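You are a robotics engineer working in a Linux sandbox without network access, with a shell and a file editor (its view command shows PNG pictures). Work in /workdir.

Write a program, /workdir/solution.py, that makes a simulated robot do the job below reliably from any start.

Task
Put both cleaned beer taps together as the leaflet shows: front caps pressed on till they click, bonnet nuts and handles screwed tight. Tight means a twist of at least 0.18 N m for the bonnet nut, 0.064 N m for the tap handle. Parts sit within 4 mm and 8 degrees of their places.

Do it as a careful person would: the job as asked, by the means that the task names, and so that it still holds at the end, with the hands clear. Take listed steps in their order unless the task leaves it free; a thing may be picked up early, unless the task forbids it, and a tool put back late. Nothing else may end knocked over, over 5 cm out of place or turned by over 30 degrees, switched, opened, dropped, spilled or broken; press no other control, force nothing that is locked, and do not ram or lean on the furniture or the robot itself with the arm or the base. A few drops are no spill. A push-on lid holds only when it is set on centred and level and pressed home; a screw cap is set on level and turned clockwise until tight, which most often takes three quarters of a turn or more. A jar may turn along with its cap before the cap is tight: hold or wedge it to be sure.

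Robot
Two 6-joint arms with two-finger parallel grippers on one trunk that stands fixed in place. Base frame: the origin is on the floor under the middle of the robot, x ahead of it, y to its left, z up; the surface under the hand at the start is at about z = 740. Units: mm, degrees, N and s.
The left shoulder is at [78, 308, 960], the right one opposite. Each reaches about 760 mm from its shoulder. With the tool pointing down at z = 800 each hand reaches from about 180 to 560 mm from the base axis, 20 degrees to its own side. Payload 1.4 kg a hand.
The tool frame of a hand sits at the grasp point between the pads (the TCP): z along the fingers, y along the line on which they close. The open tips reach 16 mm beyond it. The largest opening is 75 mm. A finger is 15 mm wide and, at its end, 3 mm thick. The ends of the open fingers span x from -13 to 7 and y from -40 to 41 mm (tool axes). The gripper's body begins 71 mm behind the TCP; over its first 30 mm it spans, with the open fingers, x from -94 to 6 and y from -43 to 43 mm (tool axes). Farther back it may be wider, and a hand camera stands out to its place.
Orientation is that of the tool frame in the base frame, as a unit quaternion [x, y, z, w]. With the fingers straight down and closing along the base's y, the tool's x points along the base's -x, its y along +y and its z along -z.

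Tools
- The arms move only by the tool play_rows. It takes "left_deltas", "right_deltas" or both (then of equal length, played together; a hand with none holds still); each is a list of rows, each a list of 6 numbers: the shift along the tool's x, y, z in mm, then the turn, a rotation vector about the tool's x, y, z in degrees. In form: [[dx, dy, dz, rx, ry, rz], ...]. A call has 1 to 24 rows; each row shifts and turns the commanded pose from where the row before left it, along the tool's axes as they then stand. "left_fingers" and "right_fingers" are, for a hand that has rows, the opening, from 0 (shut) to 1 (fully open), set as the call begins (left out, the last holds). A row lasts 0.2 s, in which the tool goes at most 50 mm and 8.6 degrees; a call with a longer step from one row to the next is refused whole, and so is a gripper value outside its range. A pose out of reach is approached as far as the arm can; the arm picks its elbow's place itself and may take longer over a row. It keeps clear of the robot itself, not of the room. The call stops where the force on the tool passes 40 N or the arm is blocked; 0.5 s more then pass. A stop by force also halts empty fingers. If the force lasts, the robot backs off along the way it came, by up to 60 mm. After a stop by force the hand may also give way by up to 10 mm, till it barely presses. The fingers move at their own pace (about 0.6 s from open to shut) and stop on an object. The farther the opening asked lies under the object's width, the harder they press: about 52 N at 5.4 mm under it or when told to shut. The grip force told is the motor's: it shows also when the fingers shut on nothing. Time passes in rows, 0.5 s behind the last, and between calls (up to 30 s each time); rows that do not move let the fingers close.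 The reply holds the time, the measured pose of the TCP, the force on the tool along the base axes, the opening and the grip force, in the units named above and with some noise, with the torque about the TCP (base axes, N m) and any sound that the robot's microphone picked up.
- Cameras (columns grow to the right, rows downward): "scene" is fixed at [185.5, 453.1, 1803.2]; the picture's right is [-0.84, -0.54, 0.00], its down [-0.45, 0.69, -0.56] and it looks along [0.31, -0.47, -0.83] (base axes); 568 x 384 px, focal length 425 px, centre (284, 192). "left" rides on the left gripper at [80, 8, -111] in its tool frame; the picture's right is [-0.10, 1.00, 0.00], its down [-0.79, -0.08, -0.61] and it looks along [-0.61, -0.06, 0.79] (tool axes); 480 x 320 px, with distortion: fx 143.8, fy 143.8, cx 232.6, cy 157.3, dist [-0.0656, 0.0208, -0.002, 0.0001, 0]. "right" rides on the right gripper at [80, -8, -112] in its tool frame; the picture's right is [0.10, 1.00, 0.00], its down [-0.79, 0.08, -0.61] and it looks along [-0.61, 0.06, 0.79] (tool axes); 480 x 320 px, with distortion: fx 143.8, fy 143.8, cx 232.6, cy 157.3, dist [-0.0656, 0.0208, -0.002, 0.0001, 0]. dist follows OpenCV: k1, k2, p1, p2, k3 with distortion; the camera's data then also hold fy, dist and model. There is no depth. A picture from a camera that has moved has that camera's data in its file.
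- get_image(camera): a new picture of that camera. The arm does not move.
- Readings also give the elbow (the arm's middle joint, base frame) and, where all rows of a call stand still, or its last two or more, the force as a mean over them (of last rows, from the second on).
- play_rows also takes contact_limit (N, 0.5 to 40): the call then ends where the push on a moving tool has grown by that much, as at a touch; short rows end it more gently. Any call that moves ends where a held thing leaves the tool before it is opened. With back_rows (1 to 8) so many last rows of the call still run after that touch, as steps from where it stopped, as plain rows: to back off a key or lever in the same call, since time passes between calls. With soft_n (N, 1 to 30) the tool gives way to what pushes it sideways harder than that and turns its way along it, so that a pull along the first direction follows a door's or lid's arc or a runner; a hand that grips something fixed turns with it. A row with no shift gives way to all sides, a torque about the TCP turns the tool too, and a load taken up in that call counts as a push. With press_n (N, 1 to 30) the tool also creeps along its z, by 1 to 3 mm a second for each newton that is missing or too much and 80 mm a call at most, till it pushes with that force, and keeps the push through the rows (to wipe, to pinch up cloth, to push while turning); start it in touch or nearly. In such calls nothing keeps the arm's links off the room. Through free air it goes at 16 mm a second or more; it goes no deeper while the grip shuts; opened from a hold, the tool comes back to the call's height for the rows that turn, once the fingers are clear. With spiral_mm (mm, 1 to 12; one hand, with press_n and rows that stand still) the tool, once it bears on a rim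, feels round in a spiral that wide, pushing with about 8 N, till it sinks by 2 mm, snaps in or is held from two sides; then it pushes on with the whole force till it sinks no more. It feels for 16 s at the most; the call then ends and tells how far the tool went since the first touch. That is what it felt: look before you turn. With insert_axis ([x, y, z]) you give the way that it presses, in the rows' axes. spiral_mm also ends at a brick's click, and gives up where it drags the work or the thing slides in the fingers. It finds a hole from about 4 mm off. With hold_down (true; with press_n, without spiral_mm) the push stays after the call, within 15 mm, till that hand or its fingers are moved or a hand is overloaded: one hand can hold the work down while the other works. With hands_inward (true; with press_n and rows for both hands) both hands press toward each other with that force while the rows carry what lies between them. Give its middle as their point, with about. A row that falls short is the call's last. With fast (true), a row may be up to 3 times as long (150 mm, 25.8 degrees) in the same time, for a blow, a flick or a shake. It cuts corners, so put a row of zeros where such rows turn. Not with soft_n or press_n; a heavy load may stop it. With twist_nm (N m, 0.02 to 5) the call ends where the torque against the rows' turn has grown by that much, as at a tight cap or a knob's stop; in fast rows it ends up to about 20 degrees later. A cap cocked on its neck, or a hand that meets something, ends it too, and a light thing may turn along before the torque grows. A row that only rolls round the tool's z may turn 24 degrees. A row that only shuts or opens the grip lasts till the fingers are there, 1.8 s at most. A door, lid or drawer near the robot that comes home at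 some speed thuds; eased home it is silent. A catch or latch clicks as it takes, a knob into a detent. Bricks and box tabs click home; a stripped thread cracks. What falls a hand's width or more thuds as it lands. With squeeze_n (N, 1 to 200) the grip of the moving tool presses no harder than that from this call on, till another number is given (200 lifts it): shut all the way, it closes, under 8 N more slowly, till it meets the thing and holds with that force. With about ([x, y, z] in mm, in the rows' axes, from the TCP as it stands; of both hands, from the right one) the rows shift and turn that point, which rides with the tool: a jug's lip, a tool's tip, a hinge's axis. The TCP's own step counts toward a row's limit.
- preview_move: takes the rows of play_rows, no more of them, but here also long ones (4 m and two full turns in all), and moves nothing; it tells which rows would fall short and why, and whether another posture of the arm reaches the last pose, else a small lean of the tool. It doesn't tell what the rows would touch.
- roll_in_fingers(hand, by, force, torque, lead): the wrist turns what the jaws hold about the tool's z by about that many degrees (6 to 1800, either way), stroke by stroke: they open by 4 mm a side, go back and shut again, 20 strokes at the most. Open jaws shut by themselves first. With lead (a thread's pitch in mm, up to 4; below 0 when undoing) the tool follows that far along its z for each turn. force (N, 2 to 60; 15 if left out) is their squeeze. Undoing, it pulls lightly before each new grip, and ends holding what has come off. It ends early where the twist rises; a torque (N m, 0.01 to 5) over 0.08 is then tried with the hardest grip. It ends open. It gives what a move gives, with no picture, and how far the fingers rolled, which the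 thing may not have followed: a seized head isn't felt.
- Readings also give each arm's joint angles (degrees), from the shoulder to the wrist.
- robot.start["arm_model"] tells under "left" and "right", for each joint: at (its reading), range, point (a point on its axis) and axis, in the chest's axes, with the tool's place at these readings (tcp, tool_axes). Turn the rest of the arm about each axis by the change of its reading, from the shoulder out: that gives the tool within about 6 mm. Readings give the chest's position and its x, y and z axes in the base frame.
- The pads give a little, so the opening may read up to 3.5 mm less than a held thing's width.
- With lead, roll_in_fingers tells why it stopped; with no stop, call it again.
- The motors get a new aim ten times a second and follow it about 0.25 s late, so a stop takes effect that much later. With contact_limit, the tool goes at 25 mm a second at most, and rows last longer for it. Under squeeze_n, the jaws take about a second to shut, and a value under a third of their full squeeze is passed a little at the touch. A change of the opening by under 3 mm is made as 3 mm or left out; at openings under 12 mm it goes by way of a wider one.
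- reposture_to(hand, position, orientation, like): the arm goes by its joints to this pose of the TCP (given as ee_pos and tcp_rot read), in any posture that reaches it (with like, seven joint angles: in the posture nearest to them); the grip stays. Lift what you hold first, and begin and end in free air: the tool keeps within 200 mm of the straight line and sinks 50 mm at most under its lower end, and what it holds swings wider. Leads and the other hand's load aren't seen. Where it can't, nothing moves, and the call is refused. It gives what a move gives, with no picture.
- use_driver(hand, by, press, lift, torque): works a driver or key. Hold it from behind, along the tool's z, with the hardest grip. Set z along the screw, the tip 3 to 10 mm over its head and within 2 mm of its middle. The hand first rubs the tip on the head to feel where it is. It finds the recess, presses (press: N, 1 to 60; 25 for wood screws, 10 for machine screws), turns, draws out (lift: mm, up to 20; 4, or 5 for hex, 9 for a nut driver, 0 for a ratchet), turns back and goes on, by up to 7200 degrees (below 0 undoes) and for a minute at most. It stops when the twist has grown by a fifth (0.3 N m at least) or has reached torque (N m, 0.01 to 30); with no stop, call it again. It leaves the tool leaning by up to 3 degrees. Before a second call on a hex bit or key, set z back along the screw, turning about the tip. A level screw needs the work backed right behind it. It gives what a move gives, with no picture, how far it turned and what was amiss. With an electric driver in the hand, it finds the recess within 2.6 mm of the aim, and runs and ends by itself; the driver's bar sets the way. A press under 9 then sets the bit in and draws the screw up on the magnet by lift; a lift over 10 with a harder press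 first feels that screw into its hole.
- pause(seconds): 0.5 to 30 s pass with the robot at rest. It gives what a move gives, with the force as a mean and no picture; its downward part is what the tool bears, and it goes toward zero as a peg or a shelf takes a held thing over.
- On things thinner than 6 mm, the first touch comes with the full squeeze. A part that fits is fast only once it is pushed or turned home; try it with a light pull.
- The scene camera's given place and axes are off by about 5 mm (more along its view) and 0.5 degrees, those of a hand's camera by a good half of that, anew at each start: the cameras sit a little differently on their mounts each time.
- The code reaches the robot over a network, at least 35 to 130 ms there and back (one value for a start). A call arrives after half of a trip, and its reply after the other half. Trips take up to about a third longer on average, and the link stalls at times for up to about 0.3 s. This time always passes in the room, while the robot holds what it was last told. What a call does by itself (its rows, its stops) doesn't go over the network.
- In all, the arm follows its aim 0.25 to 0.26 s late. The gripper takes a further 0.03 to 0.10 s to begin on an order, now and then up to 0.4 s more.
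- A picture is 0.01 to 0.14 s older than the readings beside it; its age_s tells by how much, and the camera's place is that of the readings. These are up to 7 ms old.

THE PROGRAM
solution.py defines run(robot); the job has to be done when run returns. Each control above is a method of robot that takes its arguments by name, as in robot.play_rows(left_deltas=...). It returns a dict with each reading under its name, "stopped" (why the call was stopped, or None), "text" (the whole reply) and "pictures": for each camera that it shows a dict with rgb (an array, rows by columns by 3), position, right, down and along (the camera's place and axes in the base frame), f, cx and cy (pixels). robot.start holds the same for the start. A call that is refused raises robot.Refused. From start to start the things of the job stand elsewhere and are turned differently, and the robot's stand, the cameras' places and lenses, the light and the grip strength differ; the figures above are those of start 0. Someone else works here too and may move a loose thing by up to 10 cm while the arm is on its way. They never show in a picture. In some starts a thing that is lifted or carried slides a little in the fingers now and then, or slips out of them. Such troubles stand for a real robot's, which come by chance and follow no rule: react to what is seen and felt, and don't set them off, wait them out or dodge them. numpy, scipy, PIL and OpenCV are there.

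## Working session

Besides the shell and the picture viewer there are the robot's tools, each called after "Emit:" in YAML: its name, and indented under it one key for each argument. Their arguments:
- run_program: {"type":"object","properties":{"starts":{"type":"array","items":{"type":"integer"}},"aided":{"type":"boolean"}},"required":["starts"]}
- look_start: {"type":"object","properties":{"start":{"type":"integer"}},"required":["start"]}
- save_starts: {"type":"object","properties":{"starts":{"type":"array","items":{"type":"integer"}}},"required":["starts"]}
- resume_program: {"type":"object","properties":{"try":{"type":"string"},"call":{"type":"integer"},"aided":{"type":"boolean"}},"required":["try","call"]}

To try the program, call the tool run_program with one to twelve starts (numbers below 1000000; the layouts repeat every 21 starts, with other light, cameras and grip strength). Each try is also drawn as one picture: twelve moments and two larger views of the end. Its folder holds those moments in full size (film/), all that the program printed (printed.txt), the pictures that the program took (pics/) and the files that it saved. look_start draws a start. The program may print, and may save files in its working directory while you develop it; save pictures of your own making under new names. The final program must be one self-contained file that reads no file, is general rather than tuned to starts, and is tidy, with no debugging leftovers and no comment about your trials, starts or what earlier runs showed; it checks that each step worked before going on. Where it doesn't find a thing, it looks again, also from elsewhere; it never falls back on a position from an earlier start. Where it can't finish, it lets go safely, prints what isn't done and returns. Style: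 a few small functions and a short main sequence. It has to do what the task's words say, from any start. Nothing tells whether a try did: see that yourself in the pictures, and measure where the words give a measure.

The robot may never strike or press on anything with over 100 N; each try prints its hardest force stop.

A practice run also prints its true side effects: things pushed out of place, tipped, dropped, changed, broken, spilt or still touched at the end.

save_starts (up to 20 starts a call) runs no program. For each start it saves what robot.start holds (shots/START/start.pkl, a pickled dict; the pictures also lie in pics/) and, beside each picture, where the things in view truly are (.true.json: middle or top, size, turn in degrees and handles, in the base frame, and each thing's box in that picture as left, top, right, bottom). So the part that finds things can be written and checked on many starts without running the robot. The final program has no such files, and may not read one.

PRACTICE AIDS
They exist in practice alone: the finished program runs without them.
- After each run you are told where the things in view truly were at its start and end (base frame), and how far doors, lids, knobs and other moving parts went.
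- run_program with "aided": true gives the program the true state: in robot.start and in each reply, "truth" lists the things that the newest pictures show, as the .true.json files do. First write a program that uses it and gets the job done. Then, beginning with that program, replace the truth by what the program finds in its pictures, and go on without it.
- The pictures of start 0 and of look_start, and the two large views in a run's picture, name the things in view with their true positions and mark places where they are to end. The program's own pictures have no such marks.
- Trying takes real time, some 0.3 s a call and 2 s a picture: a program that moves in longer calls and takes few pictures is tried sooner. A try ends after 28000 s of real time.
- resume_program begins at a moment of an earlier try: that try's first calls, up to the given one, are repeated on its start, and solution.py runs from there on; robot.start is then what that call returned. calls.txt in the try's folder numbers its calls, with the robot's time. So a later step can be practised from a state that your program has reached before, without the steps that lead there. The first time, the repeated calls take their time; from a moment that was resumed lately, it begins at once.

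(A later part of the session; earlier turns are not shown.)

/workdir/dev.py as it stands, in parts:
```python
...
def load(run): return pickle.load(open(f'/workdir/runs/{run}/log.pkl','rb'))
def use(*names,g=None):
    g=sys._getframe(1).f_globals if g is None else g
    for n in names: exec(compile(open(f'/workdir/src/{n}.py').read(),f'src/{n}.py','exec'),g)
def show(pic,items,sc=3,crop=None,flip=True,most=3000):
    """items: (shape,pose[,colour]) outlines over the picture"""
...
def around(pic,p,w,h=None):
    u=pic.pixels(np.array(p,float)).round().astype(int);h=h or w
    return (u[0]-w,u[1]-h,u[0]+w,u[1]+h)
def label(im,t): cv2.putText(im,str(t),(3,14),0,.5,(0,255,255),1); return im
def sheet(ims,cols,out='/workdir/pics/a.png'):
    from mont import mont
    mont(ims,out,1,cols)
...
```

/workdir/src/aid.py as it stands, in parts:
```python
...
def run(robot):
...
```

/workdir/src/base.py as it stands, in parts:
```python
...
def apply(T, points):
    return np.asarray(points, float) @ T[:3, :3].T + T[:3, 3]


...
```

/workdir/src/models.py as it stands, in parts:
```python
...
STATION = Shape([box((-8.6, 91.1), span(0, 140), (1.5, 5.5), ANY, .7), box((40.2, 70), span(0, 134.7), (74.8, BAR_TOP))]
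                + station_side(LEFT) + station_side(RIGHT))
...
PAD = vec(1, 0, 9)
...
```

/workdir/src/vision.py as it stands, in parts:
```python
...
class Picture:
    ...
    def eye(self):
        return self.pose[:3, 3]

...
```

```bash
cd /workdir; python3 - <<'E'
import re
for l in open('runs/029_start101/dev.txt'):
    print(l.rstrip()[:200]) if not re.search('aim|out from',l) else None
E
```

```text
2 2s #0 put_on left piston
29 39s survey handle[11 360 59]0.74 handle[12 -240 58]0.71 badge[12 260 49]0.66 badge[13 -340 47]0.59 piston[-130 -239 28]0.55 piston[-130 360 29]0.62 lever[-61 360 48]0.50 lever[-60 -240 47]0.44 nut[
29 39s   plan 3.0 left y-9p44r-8
42 72s   grasp 10.0 [-140.7 361.0 28.6]
45 75s   picked [-130.1 359.8 27.7] T[-127 359 58]y-91t5 Gerr [0.1 0.0 1.1 -0.1 -0.7 0.0]
59 92s    SLID [-1.0 -0.2 -0.7 -0.6 0.3 -0.8] [-58.7 57.9 97.0] T[-59 57 96]y-90t12
62 103s   in [-0.5 0.8 -0.3]
66 107s   check T[-33 58 100]y-90t1 0.38 [-0.1 0.5 -0.4]
66 107s #1 g left piston
77 130s   pushed T[-4 58 99]y-90t0
77 130s #2 put_on left front cap
85 148s   inspect front cap GONE [-123.9 266.2 22.6] [-1.00 0.09 0.02] 0.44 T[-69 238 24]y-107t90
113 190s survey handle[12 360 58]0.78 handle[12 -240 58]0.70 badge[13 260 48]0.64 badge[13 -340 47]0.57 piston[-129 -240 28]0.49 lever[-60 360 47]0.52 lever[-59 -240 47]0.43 nut[-61 301 22]0.63 washer
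120 220s   inspect front cap sure [-68.9 238.0 24.0] [-0.96 0.29 0.01] 0.54 T[-69 238 24]y-107t90
120 220s   plan 2.6 left y-20p50r-4
134 237s   grasp 25.7 [-73.1 239.1 24.4]
137 240s   picked [-69.9 238.0 24.0] T[-68 237 53]y-107t90 Gerr [-0.1 -0.0 1.4 0.4 -0.0 -0.1]
179 299s   in [-0.9 0.1 -0.9]
183 305s    ! play_rows None heard: snap
188 311s   check T[-32 58 100]y-90t90 0.54 [-0.2 0.2 0.2]
188 311s #3 put_on left ball lever
188 311s   plan 4.1 left y15p60r-1
197 322s   grasp 6.6 [-60.3 360.0 70.5]
199 325s   picked [-60.4 359.4 47.7] T[-58 359 77]y-90t0 Gerr [0.6 -0.0 0.7 -0.4 -1.1 0.2]
392 588s TROUBLE the ball lever does not go on 0.72 [0.1 -0.0 1.3]
515 756s   in [0.9 0.4 -0.4]
519 760s   check T[0 58 130]y-101t0 0.58 [0.1 -0.1 0.0]
519 760s #4 put_on left ball washer
522 766s   inspect ball washer sure [-32.0 251.5 15.3] [-0.01 -0.01 1.00] 0.73 T[-32 252 16]y-31t0
522 766s   plan 3.2 right y40p46r0
536 790s   grasp 14.3 [-31.6 252.3 22.4]
538 792s   picked [-30.7 252.8 15.6] T[-32 253 47]y-31t0 Gerr [-0.4 0.0 1.3 0.0 -0.2 -0.1]
546 812s   in [1.5 0.9 -1.3]
550 816s   check T[0 58 130]y-51t0 0.53 [-0.1 0.1 -0.8]
550 816s #5 put_on left bonnet nut
557 832s   inspect bonnet nut sure [-60.7 301.3 21.6] [-0.01 0.00 1.00] 0.53 T[-60 301 21]y-29t0
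557 832s   plan 2.2 left y-10p51r-0
571 850s   grasp 31.3 [-63.4 302.1 24.4]
574 853s    ! play_rows stopped in row 7 (left hand): the held thing left the tool; the commanded pose is now the measured one stopped in row 7 (left hand): the held thing left the tool; the commanded
575 854s TROUBLE stopped in row 7 (left hand): the held thing left the tool; the commanded pose is now the measured one 0.57 [0.0 0.1 0.1]
606 909s survey badge[12 260 48]0.69 handle[12 360 58]0.77 badge[13 -340 48]0.63 handle[12 -240 58]0.68 piston[-129 -240 28]0.57 lever[-61 -240 48]0.42 nut[-74 303 21]0.57 nut[-59 -299 22]0.56 washer[
613 937s   inspect bonnet nut sure [-74.1 303.5 21.6] [-0.01 0.01 1.00] 0.51 T[-74 303 21]y28t0
613 937s   plan 2.1 right y49p45r-1
634 969s   grasp 31.6 [-75.7 301.7 24.3]
636 971s   picked [-74.5 302.5 21.5] T[-76 301 48]y28t1 Gerr [-0.5 0.0 1.4 -0.3 -0.4 0.0]
652 998s   in [-1.0 0.1 0.1]
656 1002s   check T[0 58 133]y-1t0 0.55 [-0.6 0.7 -0.0]
656 1002s #6 screw left bonnet nut
656 1002s   strokes right y68p45r0 13
666 1015s   twist 10 11 9 10 10 6 11 8 7 13 12 9 6 11 6 10 8 13 9 9 8 9 7 11 8 9 11 12 9 7 11 12 8 13 13 12 8 10 8 11 11 11 10 9 8 13 13 10 21 52 33
772 1179s   check T[0 58 129]y-23t0 0.50 [-0.3 -0.3 -0.2]
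772 1179s #7 put_on left brass collar
779 1186s   inspect brass collar sure [-79.6 59.8 6.3] [-0.00 -0.02 1.00] 0.63 T[-80 59 6]y11t0
779 1186s   plan 2.4 right y31p46r1
788 1197s   grasp 18.5 [-79.6 59.5 11.8]
790 1199s   picked [-79.6 60.3 6.2] T[-77 61 39]y11t0 Gerr [0.1 0.0 0.8 0.2 -0.0 -0.1]
800 1210s    SLID [-0.0 0.3 -1.0 -0.1 8.4 0.1] [-3.5 57.7 174.3] T[-3 58 173]y3t9
834 1256s   in [-1.4 1.0 1.7]
838 1260s   check T[0 58 146]y3t0 0.50 [-0.2 0.6 -0.2]
838 1260s #8 put_on left tap handle
838 1260s   plan 2.1 left y-10p48r-1
850 1278s   grasp 20.7 [11.3 360.3 38.1]
852 1280s   picked [12.7 360.0 57.6] T[12 360 86]y-90t0 Gerr [0.1 -0.0 0.6 -0.2 -0.1 0.1]
864 1301s   in [2.2 -1.5 -0.4]
868 1305s   check T[0 58 205]y-118t0 0.77 [-0.4 -1.0 -0.1]
868 1305s #9 screw left tap handle
868 1305s   strokes right y68p45r0 13
878 1322s   twist 11 10 9 9 7 7 9 4 7 6 9 10 8 7 6 11 14 8 8 5 8 11 11 9 6 9 9 7 10 12 12 13 11 9 11 7 10 9 6 7 9 8 9 7 5 5 6 8 10 7 10 10 8 9 10 9 3 4 10 10 10 9 9 12 38 35
1015 1533s   check T[0 58 200]y-119t0 0.69 [0.4 0.7 0.3]
1015 1533s #10 put_on right piston
1015 1533s   plan 1.6 right y-1p41r-1
1026 1547s   grasp 10.0 [-140.7 -240.4 28.2]
1028 1549s   picked [-130.9 -240.3 28.5] T[-129 -241 59]y-89t0 Gerr [-0.5 -0.0 -0.6 -0.1 -0.4 -0.2]
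1061 1600s   in [-1.6 0.2 -0.4]
1065 1604s   check T[-32 -58 100]y-90t0 0.30 [-0.2 0.0 -0.4]
1065 1604s #11 g right piston
1075 1619s   pushed T[-4 -58 99]y-89t0
1075 1619s #12 put_on right front cap
1082 1632s   inspect front cap sure [-77.8 -353.7 24.5] [-0.96 -0.27 -0.00] 0.49 T[-78 -354 23]y-74t90
1082 1632s   plan 2.1 right y19p45r3
1094 1645s   grasp 25.8 [-80.0 -354.7 23.4]
1096 1648s   picked [-77.5 -354.4 24.0] T[-79 -354 55]y-79t89 Gerr [-0.4 0.0 -0.3 -0.1 0.2 0.2]
1110 1673s   in [0.8 0.1 -0.9]
1113 1677s    ! play_rows None heard: snap
1118 1683s   check T[-32 -58 100]y-90t90 0.43 [0.2 0.4 0.9]
1118 1683s #13 put_on right ball lever
1118 1683s   plan 1.4 right y-22p44r-2
1129 1696s   grasp 6.6 [-60.1 -237.8 69.8]
1131 1698s   picked [-60.6 -239.8 47.9] T[-59 -240 79]y-90t2 Gerr [-0.1 -0.0 -0.1 -0.2 -0.2 0.1]
1325 1962s TROUBLE the ball lever does not go on 0.53 [0.2 -0.3 0.4]
1580 2295s TROUBLE the ball lever does not go on 0.50 [0.2 -0.2 0.5]
1801 2590s TROUBLE the ball lever does not go on 0.58 [0.2 -0.1 0.6]
1915 2745s   in [0.9 0.2 0.1]
1919 2749s   check T[0 -58 130]y-80t0 0.37 [-0.0 -0.4 -1.1]
1919 2749s #14 put_on right ball washer
1926 2762s   inspect ball washer sure [-105.0 -437.4 6.4] [0.01 0.02 1.00] 0.59 T[-105 -438 6]y114t0
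1926 2762s   plan 2.9 right y-31p45r-1
1935 2774s    unplaced right 0.39
1938 2777s   grasp 14.5 [-106.5 -437.4 10.8]
1939 2777s    unplaced right 0.39
1941 2781s   picked [-105.8 -438.2 6.3] T[-101 -439 40]y113t1 Gerr [-1.1 -0.1 0.3 0.1 0.0 0.1]
1971 2843s   in [-0.2 0.2 0.3]
1975 2847s   check T[0 -58 130]y166t0 0.44 [-0.3 0.3 0.2]
1975 2847s #15 put_on right bonnet nut
1982 2860s   inspect bonnet nut sure [-58.0 -299.6 21.6] [-0.03 0.01 1.00] 0.50 T[-58 -300 21]y-103t0
1982 2860s   plan 1.5 right y-20p47r0
1993 2875s   grasp 31.6 [-60.1 -299.3 23.8]
1996 2878s   picked [-59.6 -299.1 22.1] T[-57 -299 52]y-102t0 Gerr [-1.0 0.0 0.2 0.6 0.0 0.1]
2012 2906s   in [-2.3 -0.9 -0.1]
2016 2911s   check T[0 -58 133]y-68t0 0.45 [-0.1 -0.1 0.1]
2016 2911s #16 screw right bonnet nut
2016 2911s   strokes right y52p45r0 13
2024 2921s   twist 7 11 7 10 8 10 7 10 12 10 10 9 10 9 12 8 13 9 12 13 11 10 7 6 14 9 8 9 8 11 9 11 9 14 14 11 11 7 12 12 11 10 8 9 9 11 11 9 21 60 37
2135 3089s   check T[0 -58 129]y-90t0 0.50 [-0.1 0.7 -0.3]
2135 3089s #17 put_on right brass collar
2142 3099s   inspect brass collar sure [-113.1 -66.4 6.4] [-0.00 -0.00 1.00] 0.60 T[-114 -67 6]y-148t0
2142 3099s   plan 2.4 right y10p40r0
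2155 3116s   grasp 18.5 [-113.7 -66.0 10.4]
2158 3119s   picked [-112.8 -66.2 6.2] T[-111 -67 38]y-148t0 Gerr [-1.0 0.0 0.2 -0.3 -0.3 0.0]
2169 3139s   in [0.2 -0.6 0.2]
2173 3143s   check T[0 -58 146]y-148t0 0.52 [0.0 -0.1 -0.4]
2173 3143s #18 put_on right tap handle
2173 3143s   plan 1.5 right y-6p45r-1
2184 3156s   grasp 20.7 [12.5 -239.5 38.0]
2186 3158s   picked [12.7 -240.5 57.3] T[13 -240 87]y-90t0 Gerr [0.3 -0.0 0.7 -0.4 0.0 0.2]
2200 3181s   in [1.0 0.1 -0.3]
2204 3185s   check T[0 -59 205]y-72t0 0.76 [0.7 0.3 0.3]
2204 3185s #19 screw right tap handle
2204 3185s   strokes right y52p45r0 13
2212 3195s   twist 8 7 9 11 10 8 10 10 8 6 14 12 8 10 9 8 10 8 9 8 6 6 5 7 9 8 10 7 12 8 8 7 12 7 4 8 7 11 6 8 7 3 7 7 9 10 7 6 7 5 8 11 7 10 8 9 7 10 10 9 6 8 10 19 38 36
2355 3413s   check T[0 -59 200]y-75t0 0.72 [0.4 0.0 0.1]
2355 3413s #20 put_on left badge
2355 3413s   plan 7.0 left y-13p59r-21
2376 3442s   grasp 48.5 [10.6 259.9 58.8]
2379 3445s   picked [12.6 259.8 47.7] T[14 260 78]y-90t1 Gerr [-0.2 -3.7 1.6 0.3 -0.1 0.1]
2391 3466s   in [1.4 0.4 1.1]
2395 3470s   check T[56 112 148]y-91t3 0.77 [0.6 -0.2 1.5]
2395 3470s #21 put_on right badge
2395 3470s   plan 4.2 right y17p50r19
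2406 3487s   grasp 48.3 [11.2 -340.7 58.8]
2408 3489s   picked [12.3 -340.4 47.4] T[12 -341 77]y-90t0 Gerr [-0.0 3.7 1.5 -1.0 -0.6 0.4]
2432 3516s    SLID [-2.4 -0.9 2.6 0.7 -20.8 -1.0] [57.1 -111.3 164.9] T[54 -114 165]y-89t10
2437 3522s TROUBLE a pose is out of reach 0.55 [-0.6 -0.3 -1.4]
2440 3525s TROUBLE a pose is out of reach 0.55 [-0.6 -0.3 -1.4]
2442 3527s TROUBLE a pose is out of reach 0.55 [-0.6 -0.3 -1.4]
2444 3529s TROUBLE a pose is out of reach 0.55 [-0.6 -0.3 -1.4]
2446 3530s TROUBLE a pose is out of reach 0.55 [-0.6 -0.3 -1.4]
2448 3532s NOT DONE a pose is out of reach
2448 3532s TROUBLE a pose is out of reach 0.55 [-0.6 -0.3 -1.4]
2450 3533s TROUBLE a pose is out of reach 0.55 [-0.6 -0.3 -1.4]
2453 3536s END
```

```bash
cd /workdir; for s in 101 84 89 94; do echo == $s; awk '/#3 |#13 /{p=1} /#4 |#14 /{p=0} p' runs/029_start$s/dev.txt | cut -c1-130 | grep -v survey | head -$([ $s = 101 ] && echo 26 || echo 22); done
```

```text
== 101
188 311s #3 put_on left ball lever
188 311s   plan 4.1 left y15p60r-1
197 322s   grasp 6.6 [-60.3 360.0 70.5]
199 325s   picked [-60.4 359.4 47.7] T[-58 359 77]y-90t0 Gerr [0.6 -0.0 0.7 -0.4 -1.1 0.2]
208 336s   aim [0.7 0.7 -1.3 0.3 0.9 0.7] 0.75 [1.2 58.5 138.7] T[1 58 139]y-104t1 y0p57r-0
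210 345s    out from [1.2 58.6 135.1]
241 379s   aim [0.8 0.6 -0.0 0.4 2.4 -0.6] 0.72 [0.7 58.4 140.0] T[1 58 140]y-105t2 y-1p56r0
244 389s    out from [1.3 59.6 135.4]
256 402s   aim [-0.3 0.0 0.1 -0.5 0.6 0.7] 0.71 [1.6 58.3 140.1] T[1 58 140]y-104t1 y-0p58r-1
258 411s    out from [1.2 59.1 135.3]
270 424s   aim [0.5 -0.6 -0.2 0.2 0.8 0.3] 0.70 [1.0 58.3 139.8] T[1 58 140]y-104t1 y-0p57r-0
272 433s    out from [0.5 58.6 135.4]
282 444s   aim [0.0 0.3 0.6 -0.6 0.0 0.5] 0.72 [0.0 57.7 140.6] T[-1 57 141]y-104t1 y-0p58r-1
284 453s    out from [1.6 58.9 135.7]
341 518s   aim [2.9 -0.2 2.8 -0.6 5.1 -0.1] 0.71 [2.9 58.1 142.7] T[3 58 141]y-104t7 y-2p52r-2
344 528s    out from [1.7 59.5 135.6]
389 578s   aim [-0.9 0.4 0.4 2.1 -0.8 1.8] 0.71 [1.7 57.1 140.4] T[1 57 140]y-102t2 y3p59r2
392 588s TROUBLE the ball lever does not go on 0.72 [0.1 -0.0 1.3]
393 588s    out from [0.7 57.2 136.1]
413 611s   aim [-0.3 -0.5 0.2 -0.1 2.2 0.2] 0.66 [1.0 57.5 140.2] T[1 57 140]y-103t3 y-0p57r-0
416 621s    out from [1.2 58.1 135.4]
473 685s   aim [0.8 -0.3 1.8 -0.2 4.0 -0.6] 0.65 [1.7 57.8 141.7] T[2 58 141]y-104t4 y-1p55r-0
476 695s    out from [1.1 58.9 134.9]
489 708s   aim [-0.2 0.8 1.0 -0.1 -0.2 0.7] 0.69 [1.1 58.9 141.0] T[0 59 141]y-102t1 y0p59r-0
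491 717s    out from [1.6 58.8 135.5]
499 726s   aim [0.8 -0.1 0.3 -0.2 0.3 0.4] 0.67 [1.0 59.0 140.3] T[0 59 140]y-103t2 y-0p58r-0
== 84
173 269s #3 put_on left ball lever
173 269s   plan 2.4 left y-14p50r1
185 285s   grasp 6.6 [-61.5 360.2 70.0]
187 288s   picked [-60.4 360.4 47.7] T[-59 360 78]y-90t1 Gerr [-0.5 -0.0 1.2 -0.2 0.1 0.0]
197 301s   aim [0.1 -0.0 1.0 -0.1 -0.3 -0.2] 0.53 [-0.1 58.0 141.0] T[-1 57 141]y-75t0 y-1p50r-0
199 310s    out from [2.2 59.9 136.2]
248 368s   aim [2.2 0.4 0.1 -0.7 0.5 -1.2] 0.51 [1.0 58.8 140.1] T[0 58 140]y-76t2 y-2p48r-2
251 377s    out from [0.9 59.4 135.7]
259 386s   aim [-0.4 0.2 -0.8 -0.4 -0.7 0.5] 0.51 [0.6 58.4 139.2] T[0 57 139]y-75t1 y-0p50r-0
261 395s    out from [1.5 58.5 136.1]
267 403s   aim [0.2 0.6 -0.5 0.5 -0.5 -0.2] 0.56 [-0.0 59.3 139.5] T[-1 58 140]y-76t0 y-0p50r0
269 412s    out from [0.4 58.2 135.6]
296 443s   aim [0.9 0.9 -0.9 -2.0 0.4 -1.8] 0.55 [1.1 59.0 139.1] T[0 58 139]y-78t2 y-4p48r-2
299 453s    out from [2.6 60.1 135.8]
356 521s   aim [4.1 -0.1 1.3 -3.1 2.4 -1.1] 0.53 [2.6 59.7 141.2] T[1 60 142]y-77t4 y-3p46r-2
359 531s    out from [2.6 58.3 135.6]
416 599s   aim [-2.0 1.5 -2.1 0.8 0.2 -0.2] 0.59 [1.1 58.9 137.9] T[0 58 138]y-76t1 y0p50r0
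419 608s TROUBLE the ball lever does not go on 0.56 [0.1 0.5 0.3]
420 609s    out from [0.0 58.5 135.9]
440 632s   aim [0.9 0.6 -1.1 -0.8 -0.9 0.7] 0.50 [0.3 59.0 138.9] T[-1 58 139]y-76t1 y-0p50r-1
443 642s    out from [1.4 59.0 135.7]
500 710s   aim [2.4 -0.0 3.5 -2.7 3.3 -1.7] 0.50 [2.9 59.6 143.4] T[2 59 141]y-77t5 y-3p45r-2
== 89
129 204s #3 put_on left ball lever
129 204s   plan 2.0 left y-15p46r0
139 216s   grasp 6.7 [-62.0 361.0 70.9]
141 219s   picked [-61.2 360.4 48.6] T[-60 360 78]y-90t0 Gerr [-0.4 -0.0 0.7 -0.1 -0.3 0.2]
165 246s   aim [0.3 0.6 0.8 0.0 -0.5 0.4] 0.49 [0.0 58.6 140.8] T[0 57 140]y-75t2 y0p43r-0
168 256s    out from [1.4 59.1 136.6]
225 321s   aim [1.6 -0.1 1.2 -0.8 0.3 0.3] 0.45 [0.2 58.3 141.2] T[0 57 140]y-75t2 y-1p43r-1
228 330s    out from [1.1 59.1 136.5]
236 339s   aim [0.1 0.0 1.1 -0.1 -0.9 -0.1] 0.51 [1.1 58.1 141.1] T[1 57 140]y-76t1 y0p44r0
238 348s    out from [0.8 57.8 136.8]
244 354s    SLID [-2.4 -0.3 4.0 0.3 -13.7 -0.2] [4.2 59.4 142.0] T[1 59 142]y-76t0
295 414s   aim [4.4 -2.3 4.8 -2.7 -3.0 -1.3] 0.47 [2.7 58.3 144.7] T[1 57 146]y-77t11 y-2p34r-1
298 423s    out from [6.8 57.0 140.2]
301 427s    SLID [4.3 0.0 1.5 0.5 1.4 -0.3] [-1.1 57.0 172.5] T[-2 56 177]y-76t12
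343 474s    SLID [-4.2 -0.2 -1.1 0.4 -1.7 -0.2] [6.7 58.3 144.8] T[3 58 146]y-77t15
355 489s   aim [6.0 -0.8 4.8 -3.6 1.1 -0.7] 0.42 [6.7 58.3 144.8] T[4 57 145]y-77t16 y-2p29r-1
358 499s    out from [7.6 55.2 142.8]
377 520s    SLID [-6.4 -0.3 -3.5 -0.0 1.2 0.0] [-1.2 62.0 149.8] T[-9 62 146]y-76t18
415 565s   aim [-1.5 5.1 9.0 3.5 7.3 3.1] 0.36 [-0.1 61.0 148.6] T[-7 51 147]y-76t21 y11p25r4
418 575s    out from [-0.7 72.7 130.6]
475 641s   aim [-5.5 5.7 9.1 4.7 5.4 4.2] 0.42 [0.9 61.0 148.9] T[-8 59 145]y-74t23 y21p29r9
478 650s TROUBLE the ball lever does not go on 0.42 [0.3 -0.2 0.3]
== 94
133 212s #3 put_on left ball lever
133 212s   plan 1.7 left y-2p44r0
142 224s   grasp 6.6 [-60.8 359.5 70.3]
144 226s   picked [-61.0 360.2 48.2] T[-59 360 78]y-90t0 Gerr [-0.2 -0.0 0.1 0.2 -0.2 -0.3]
149 234s   aim [-0.7 -0.1 -0.1 -0.4 0.3 0.0] 0.67 [-0.5 58.2 139.9] T[0 58 140]y-88t1 y0p42r0
151 243s   in [1.0 0.5 -0.5]
155 247s   check T[1 58 130]y-88t0 0.46 [0.1 -0.1 -2.0]
```

```bash
cd /workdir; awk '/#14 /{p=1} p' runs/029_start84/dev.txt | cut -c1-170 | head -14; echo; awk '/#10 /{p=1} /#11 /{p=0} p' runs/029_start84/dev.txt | cut -c1-150; echo;  awk '/#8 /{p=1} p' runs/029_start94/dev.txt | cut -c1-170 | head -18; echo; awk '/#21 /{p=1} p' runs/029_start101/dev.txt | cut -c1-170 | head -12; echo; tail -22 runs/029_start89/dev.txt | cut -c1-200 | head -12
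```

```text
2805 3934s #14 put_on right ball washer
2812 3948s   inspect brass collar sure [-140.6 -427.3 6.1] [-0.01 0.03 1.00] 0.64 T[-140 -427 6]y-25t0
2820 3963s   inspect ball washer sure [-98.2 297.9 16.0] [0.00 0.00 1.00] 0.69 T[-98 298 16]y-84t0
2820 3963s   plan 4.1 right y20p50r-0
2842 3993s    ! play_rows None the right forearm leant on something, up to 7 N
2867 4031s TROUBLE the fingers missed the ball washer 0.53 [-0.0 0.0 -0.0]
2879 4053s   inspect ball washer sure [-98.3 298.0 16.1] [-0.01 0.01 1.00] 0.70 T[-98 298 16]y-84t0
2879 4053s   plan 4.1 right y20p50r-0
2926 4131s TROUBLE the fingers missed the ball washer 0.52 [0.1 -0.1 0.0]
2938 4153s   inspect ball washer sure [-98.2 298.0 16.2] [0.00 0.01 1.00] 0.68 T[-98 298 16]y-84t0
2938 4153s   plan 4.1 right y20p50r-0
2985 4232s TROUBLE the fingers missed the ball washer 0.58 [0.1 -0.2 0.0]
2997 4255s   inspect ball washer sure [-98.2 298.0 16.1] [-0.02 -0.02 1.00] 0.67 T[-98 298 16]y-84t0
2997 4255s   plan 4.0 right y19p51r0

1682 2428s #10 put_on right piston
1682 2428s   plan 1.8 right y-1p39r-2
1694 2444s   grasp 10.1 [-139.4 -239.0 29.5]
1696 2446s   picked [-130.8 -240.4 28.7] T[-129 -241 58]y-92t4 Gerr [1.6 0.0 -0.4 0.1 0.1 -0.1]
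1701 2452s    SLID [-0.5 -0.2 -0.1 -0.4 9.6 -0.3] [-61.2 -56.9 99.1] T[-60 -57 98]y-90t10
1752 2512s   aim [-1.8 -0.2 -3.0 -0.3 11.1 -0.2] 0.44 [-59.8 -58.1 100.2] T[-59 -58 99]y-90t10 y-1p50r-1
1756 2525s    out from [-46.4 -59.8 97.1]
1813 2594s   aim [-4.1 -0.1 -2.7 0.4 0.2 0.8] 0.39 [-61.7 -58.5 97.1] T[-61 -59 96]y-89t19 y1p60r1
1817 2606s    out from [-43.9 -59.1 98.0]
1844 2637s   aim [-1.7 0.4 -0.3 0.2 0.6 0.3] 0.43 [-59.3 -57.8 96.6] T[-58 -59 95]y-90t17 y0p61r0
1847 2647s    out from [-55.0 -58.2 96.8]
1904 2714s   aim [-2.6 0.0 -1.8 -0.4 0.9 0.4] 0.46 [-60.3 -59.2 96.8] T[-60 -60 95]y-90t17 y-0p60r-0
1908 2727s    out from [-43.0 -58.7 98.4]
1953 2779s   aim [-1.7 -0.1 -1.1 -0.1 0.2 0.1] 0.39 [-59.3 -57.2 97.2] T[-58 -58 96]y-90t16 y-0p62r0
1957 2792s    out from [-40.7 -59.4 99.2]
1989 2829s    SLID [-2.3 -0.0 -1.7 -0.1 -2.7 0.0] [-61.6 -58.4 102.7] T[-60 -59 98]y-90t13
2014 2859s   aim [-1.4 -1.1 0.2 -0.5 -3.1 -0.6] 0.28 [-58.7 -58.9 100.0] T[-57 -58 95]y-90t13 y-1p60r-0
2017 2869s    out from [-53.8 -58.5 102.3]
2020 2873s    SLID [3.6 0.0 2.4 -0.0 -0.6 -0.0] [-80.8 -59.4 86.2] T[-80 -60 85]y-90t9
2046 2902s   aim [-1.8 0.2 -0.2 0.3 0.3 -0.1] 0.40 [-59.5 -57.8 95.1] T[-59 -58 94]y-90t8 y-0p56r0
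2049 2911s TROUBLE the piston does not go on 0.39 [0.0 0.0 0.2]
2051 2913s    out from [-54.7 -58.0 99.8]
2070 2935s   aim [-1.4 -0.1 0.2 -0.3 0.7 -0.3] 0.38 [-59.0 -58.1 98.7] T[-58 -59 98]y-91t8 y-1p56r-0
2073 2945s    out from [-54.4 -58.2 99.7]
2081 2954s   aim [-1.3 -0.8 -0.4 -0.3 0.6 -0.1] 0.41 [-58.9 -58.8 99.6] T[-58 -59 99]y-90t8 y-1p56r-0
2084 2965s   in [-1.5 -0.2 0.3]
2088 2969s   check T[-32 -58 100]y-90t2 0.31 [-0.1 0.4 -0.2]

381 606s #8 put_on left tap handle
389 623s   inspect tap handle sure [24.8 325.8 21.9] [-1.00 0.03 0.07] 0.67 T[26 326 21]y-1t86
389 623s   plan 6.1 left y-13p42r-10
401 640s   grasp 18.2 [45.9 326.4 23.6]
404 642s   picked [26.7 325.9 21.5] T[25 325 50]y-2t86 Gerr [-0.8 -0.6 0.1 0.2 -0.5 -0.1]
415 659s   aim [-0.4 0.7 0.8 0.4 0.6 -0.0] 0.63 [0.7 67.4 214.4] T[1 66 215]y80t8 y-91p53r1
417 668s   in [-1.6 0.3 -0.8]
421 672s TROUBLE the tap handle does not sit right 0.67 [-0.5 -0.3 -3.0]
423 674s   plan 1.7 left y-30p45r0
424 675s TROUBLE no clear way 0.67 [-0.5 -0.3 -3.0]
426 678s   plan 1.7 left y-30p45r0
427 679s TROUBLE no clear way 0.67 [-0.5 -0.3 -3.0]
429 682s   plan 1.7 left y-30p45r0
430 683s TROUBLE no clear way 0.67 [-0.5 -0.3 -3.0]
432 686s   plan 1.7 left y-30p45r0
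433 687s TROUBLE no clear way 0.67 [-0.5 -0.3 -3.0]
435 690s   plan 1.7 left y-30p45r0
436 691s NOT DONE no clear way

2395 3470s #21 put_on right badge
2395 3470s   plan 4.2 right y17p50r19
2406 3487s   grasp 48.3 [11.2 -340.7 58.8]
2408 3489s   picked [12.3 -340.4 47.4] T[12 -341 77]y-90t0 Gerr [-0.0 3.7 1.5 -1.0 -0.6 0.4]
2432 3516s    SLID [-2.4 -0.9 2.6 0.7 -20.8 -1.0] [57.1 -111.3 164.9] T[54 -114 165]y-89t10
2437 3522s   aim [10.9 -0.8 -0.9 -0.7 -19.0 -6.0] 0.55 [57.1 -111.3 164.9] T[43 -112 165]y-88t12 y22p37r18
2437 3522s TROUBLE a pose is out of reach 0.55 [-0.6 -0.3 -1.4]
2439 3524s    out from [47.0 -110.5 164.2]
2440 3525s TROUBLE a pose is out of reach 0.55 [-0.6 -0.3 -1.4]
2442 3527s TROUBLE a pose is out of reach 0.55 [-0.6 -0.3 -1.4]
2444 3529s TROUBLE a pose is out of reach 0.55 [-0.6 -0.3 -1.4]
2446 3530s TROUBLE a pose is out of reach 0.55 [-0.6 -0.3 -1.4]

683 923s    SLID [6.6 0.5 -6.5 -0.3 21.7 0.4] [-9.8 57.0 179.5] T[-10 56 183]y-80t33
713 960s   aim [-0.7 -0.6 -1.0 2.2 -0.4 0.4] 0.70 [-0.9 56.1 138.9] T[-9 55 144]y-80t29 y4p51r4
716 970s    out from [2.9 54.7 137.1]
729 983s   aim [0.5 0.7 0.3 0.1 -0.7 0.6] 0.70 [-1.4 58.6 140.3] T[-11 58 146]y-79t34 y2p51r2
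731 992s    out from [1.1 56.2 136.0]
743 1005s   aim [0.1 -0.4 1.3 0.2 0.5 0.4] 0.67 [1.8 57.5 141.3] T[-8 57 147]y-80t35 y2p50r2
745 1014s   in [2.4 -1.0 3.6]
747 1016s    ! play_rows None heard: thud
749 1018s TROUBLE the ball lever is not at its place 0.08 [0.0 0.2 2.1]
780 1069s survey handle[12 -240 58]0.69 badge[12 260 48]0.67 badge[12 -340 48]0.66 handle[11 360 58]0.63 lever[-59 -239 48]0.47 piston[-130 -239 28]0.49 nut[-62 250 22]0.53 washer[23 -426 6]0.67 nut[-
786 1094s   inspect ball lever sure [53.6 -269.4 6.1] [-0.07 -1.00 0.05] 0.58 T[-60 -240 48]y-90t0
786 1094s   plan inf None
```

```bash
cd /workdir; cat >> dev.py <<'E'
def pic(run,n):
    """picture of call n of a new-style run, placed as it was"""
    g=sys._getframe(1).f_globals;D=LOGS.get(run) or LOGS.setdefault(run,load(run))
    e=[l for l in D['log'] if l[0]<=n and 'pic' in l[3]][-1];name,pose,tl,w,sup,parts=e[3]['pic'];n0=D['log'][0][0]-1
    f=glob.glob(f'/workdir/runs/{run}/pics/*{e[0]:03d}_{name}.png') or glob.glob(f'/workdir/runs/{run}/pics/*{e[0]-n0:03d}_{name}.png')
    f=min(f,key=len);s=json.load(open(f[:-3]+'json'));s['rgb']=cv2.imread(f)[...,::-1]
    p=g['Picture'](s);p.pose=pose;p.tool=tl;p.width=w;p.n=e[0];p.truth=e[3].get('truth');K={k.name:k for k in g.values() if type(k).__name__=='Kind'}
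    p.parts=[(K[a],T,at) for a,T,at in parts];p.at=[(k,T) for k,T,at in p.parts if at]
    p.screens=[(g['gripper'](round(w)),tl,1),(g['STATION'],np.eye(4),-1)]+[(k.shape,T,0) for k,T,at in p.parts if not at]
    return p
LOGS={}
def looks(run,a,b):
    D=LOGS.get(run) or LOGS.setdefault(run,load(run));return [l[0] for l in D['log'] if a<=l[0]<=b and 'pic' in l[3]]
E
cat > v.py <<'E'
"""v.py RUN zoom half call call ...: crops round the part looked at"""
from dev import *
use('base','vision','models','arm','move','find')
ims=[];run=sys.argv[1];sc=float(sys.argv[2]);h=int(sys.argv[3])
for n in sys.argv[4:]:
    if '_' in n: run=n;continue
    p=pic(run,int(n.rstrip('o')));c=p.at[0][1][:3,3] if p.at else apply(p.tool,PAD)
    items=([(k.shape,T,(0,255,0)) for k,T in p.at]+[(STATION,np.eye(4))]) if n[-1]=='o' else []
    keep=p.screens;p.screens=p.screens[:1]
    ims.append(label(show(p,items,sc,around(p,c,h) if h else None),f'{run[4:]} {p.n}'))
sheet(ims,max(1,int(1500//ims[0].shape[1])))
E
python3 -c "
from dev import *
print(looks('029_start101',196,210),looks('029_start101',1129,1140),looks('029_start84',185,200))"; ls runs/029_start101/pics | wc -l;  ls runs/029_start101/pics | tail -3
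```

```text
[198, 201, 204, 208] [1130, 1133, 1136] [186, 189, 192, 197]
726
931_right.png
933_right.json
933_right.png
```

```bash
cd /workdir; ls; wc -l src/*.py; cat mk.sh
```

```text
ba.py
body.py
cache
cal10.pkl
cal10b.pkl
cal17.pkl
cal17b.pkl
cal3.pkl
cal3b.pkl
cal9.pkl
cal9b.pkl
db.pkl
dev.py
fit0.py
fit1.pkl
fit1.py
g.pkl
geo.py
h0.pkl
h1.pkl
h2.pkl
kin.py
lag.pkl
lag.py
layouts.py
leaf.py
m2.py
maps.pkl
mk.sh
mont.py
o0.txt
o1.txt
old
pics
plot.py
runs
sets.pkl
shots
solution.py
src
st.sh
start0
sub.py
t1.py
t10.py
t11.py
t12.py
t13.py
t14.py
t15.py
t16.py
t17.py
t18.py
t19.py
t2.py
t20.py
t21.py
t22.py
t23.py
t24.py
t25.py
t26.py
t27.py
t28.py
t29.py
t3.py
t30.py
t31.py
t32.py
t33.py
t34.py
t35.py
t36.py
t37.py
t38.py
t4.py
t40.py
t41.py
t42.py
t43.py
t44.py
t45.py
t46.py
t47.py
t48.py
t49.py
t5.py
t50.py
t51.py
t52.py
t53.py
t6.py
t7.py
t8.py
t9.py
tl.py
tl2.py
v.py
   114 src/aid.py
    37 src/aid5.py
   143 src/arm.py
   142 src/arm0.py
    96 src/base.py
   145 src/bench.py
    28 src/e1.py
    30 src/e10.py
    19 src/e11.py
    31 src/e12.py
    37 src/e2.py
    47 src/e3.py
    46 src/e4.py
    32 src/e5.py
    34 src/e6.py
    28 src/e7.py
    39 src/e8.py
    35 src/e9.py
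   179 src/find.py
   262 src/job.py
   103 src/job0.py
    11 src/m0.py
   113 src/models.py
   148 src/move.py
   133 src/plan.py
    19 src/rec.py
     2 src/st.py
   210 src/vision.py
  2263 total
#!/bin/sh
cd /workdir/src; for f in base vision models arm move find bench plan job "$@"; do cat $f.py; done > ../solution.py; cd ..; python3 -c "import ast;ast.parse(open('solution.py').read())" && wc -l solution.py
```

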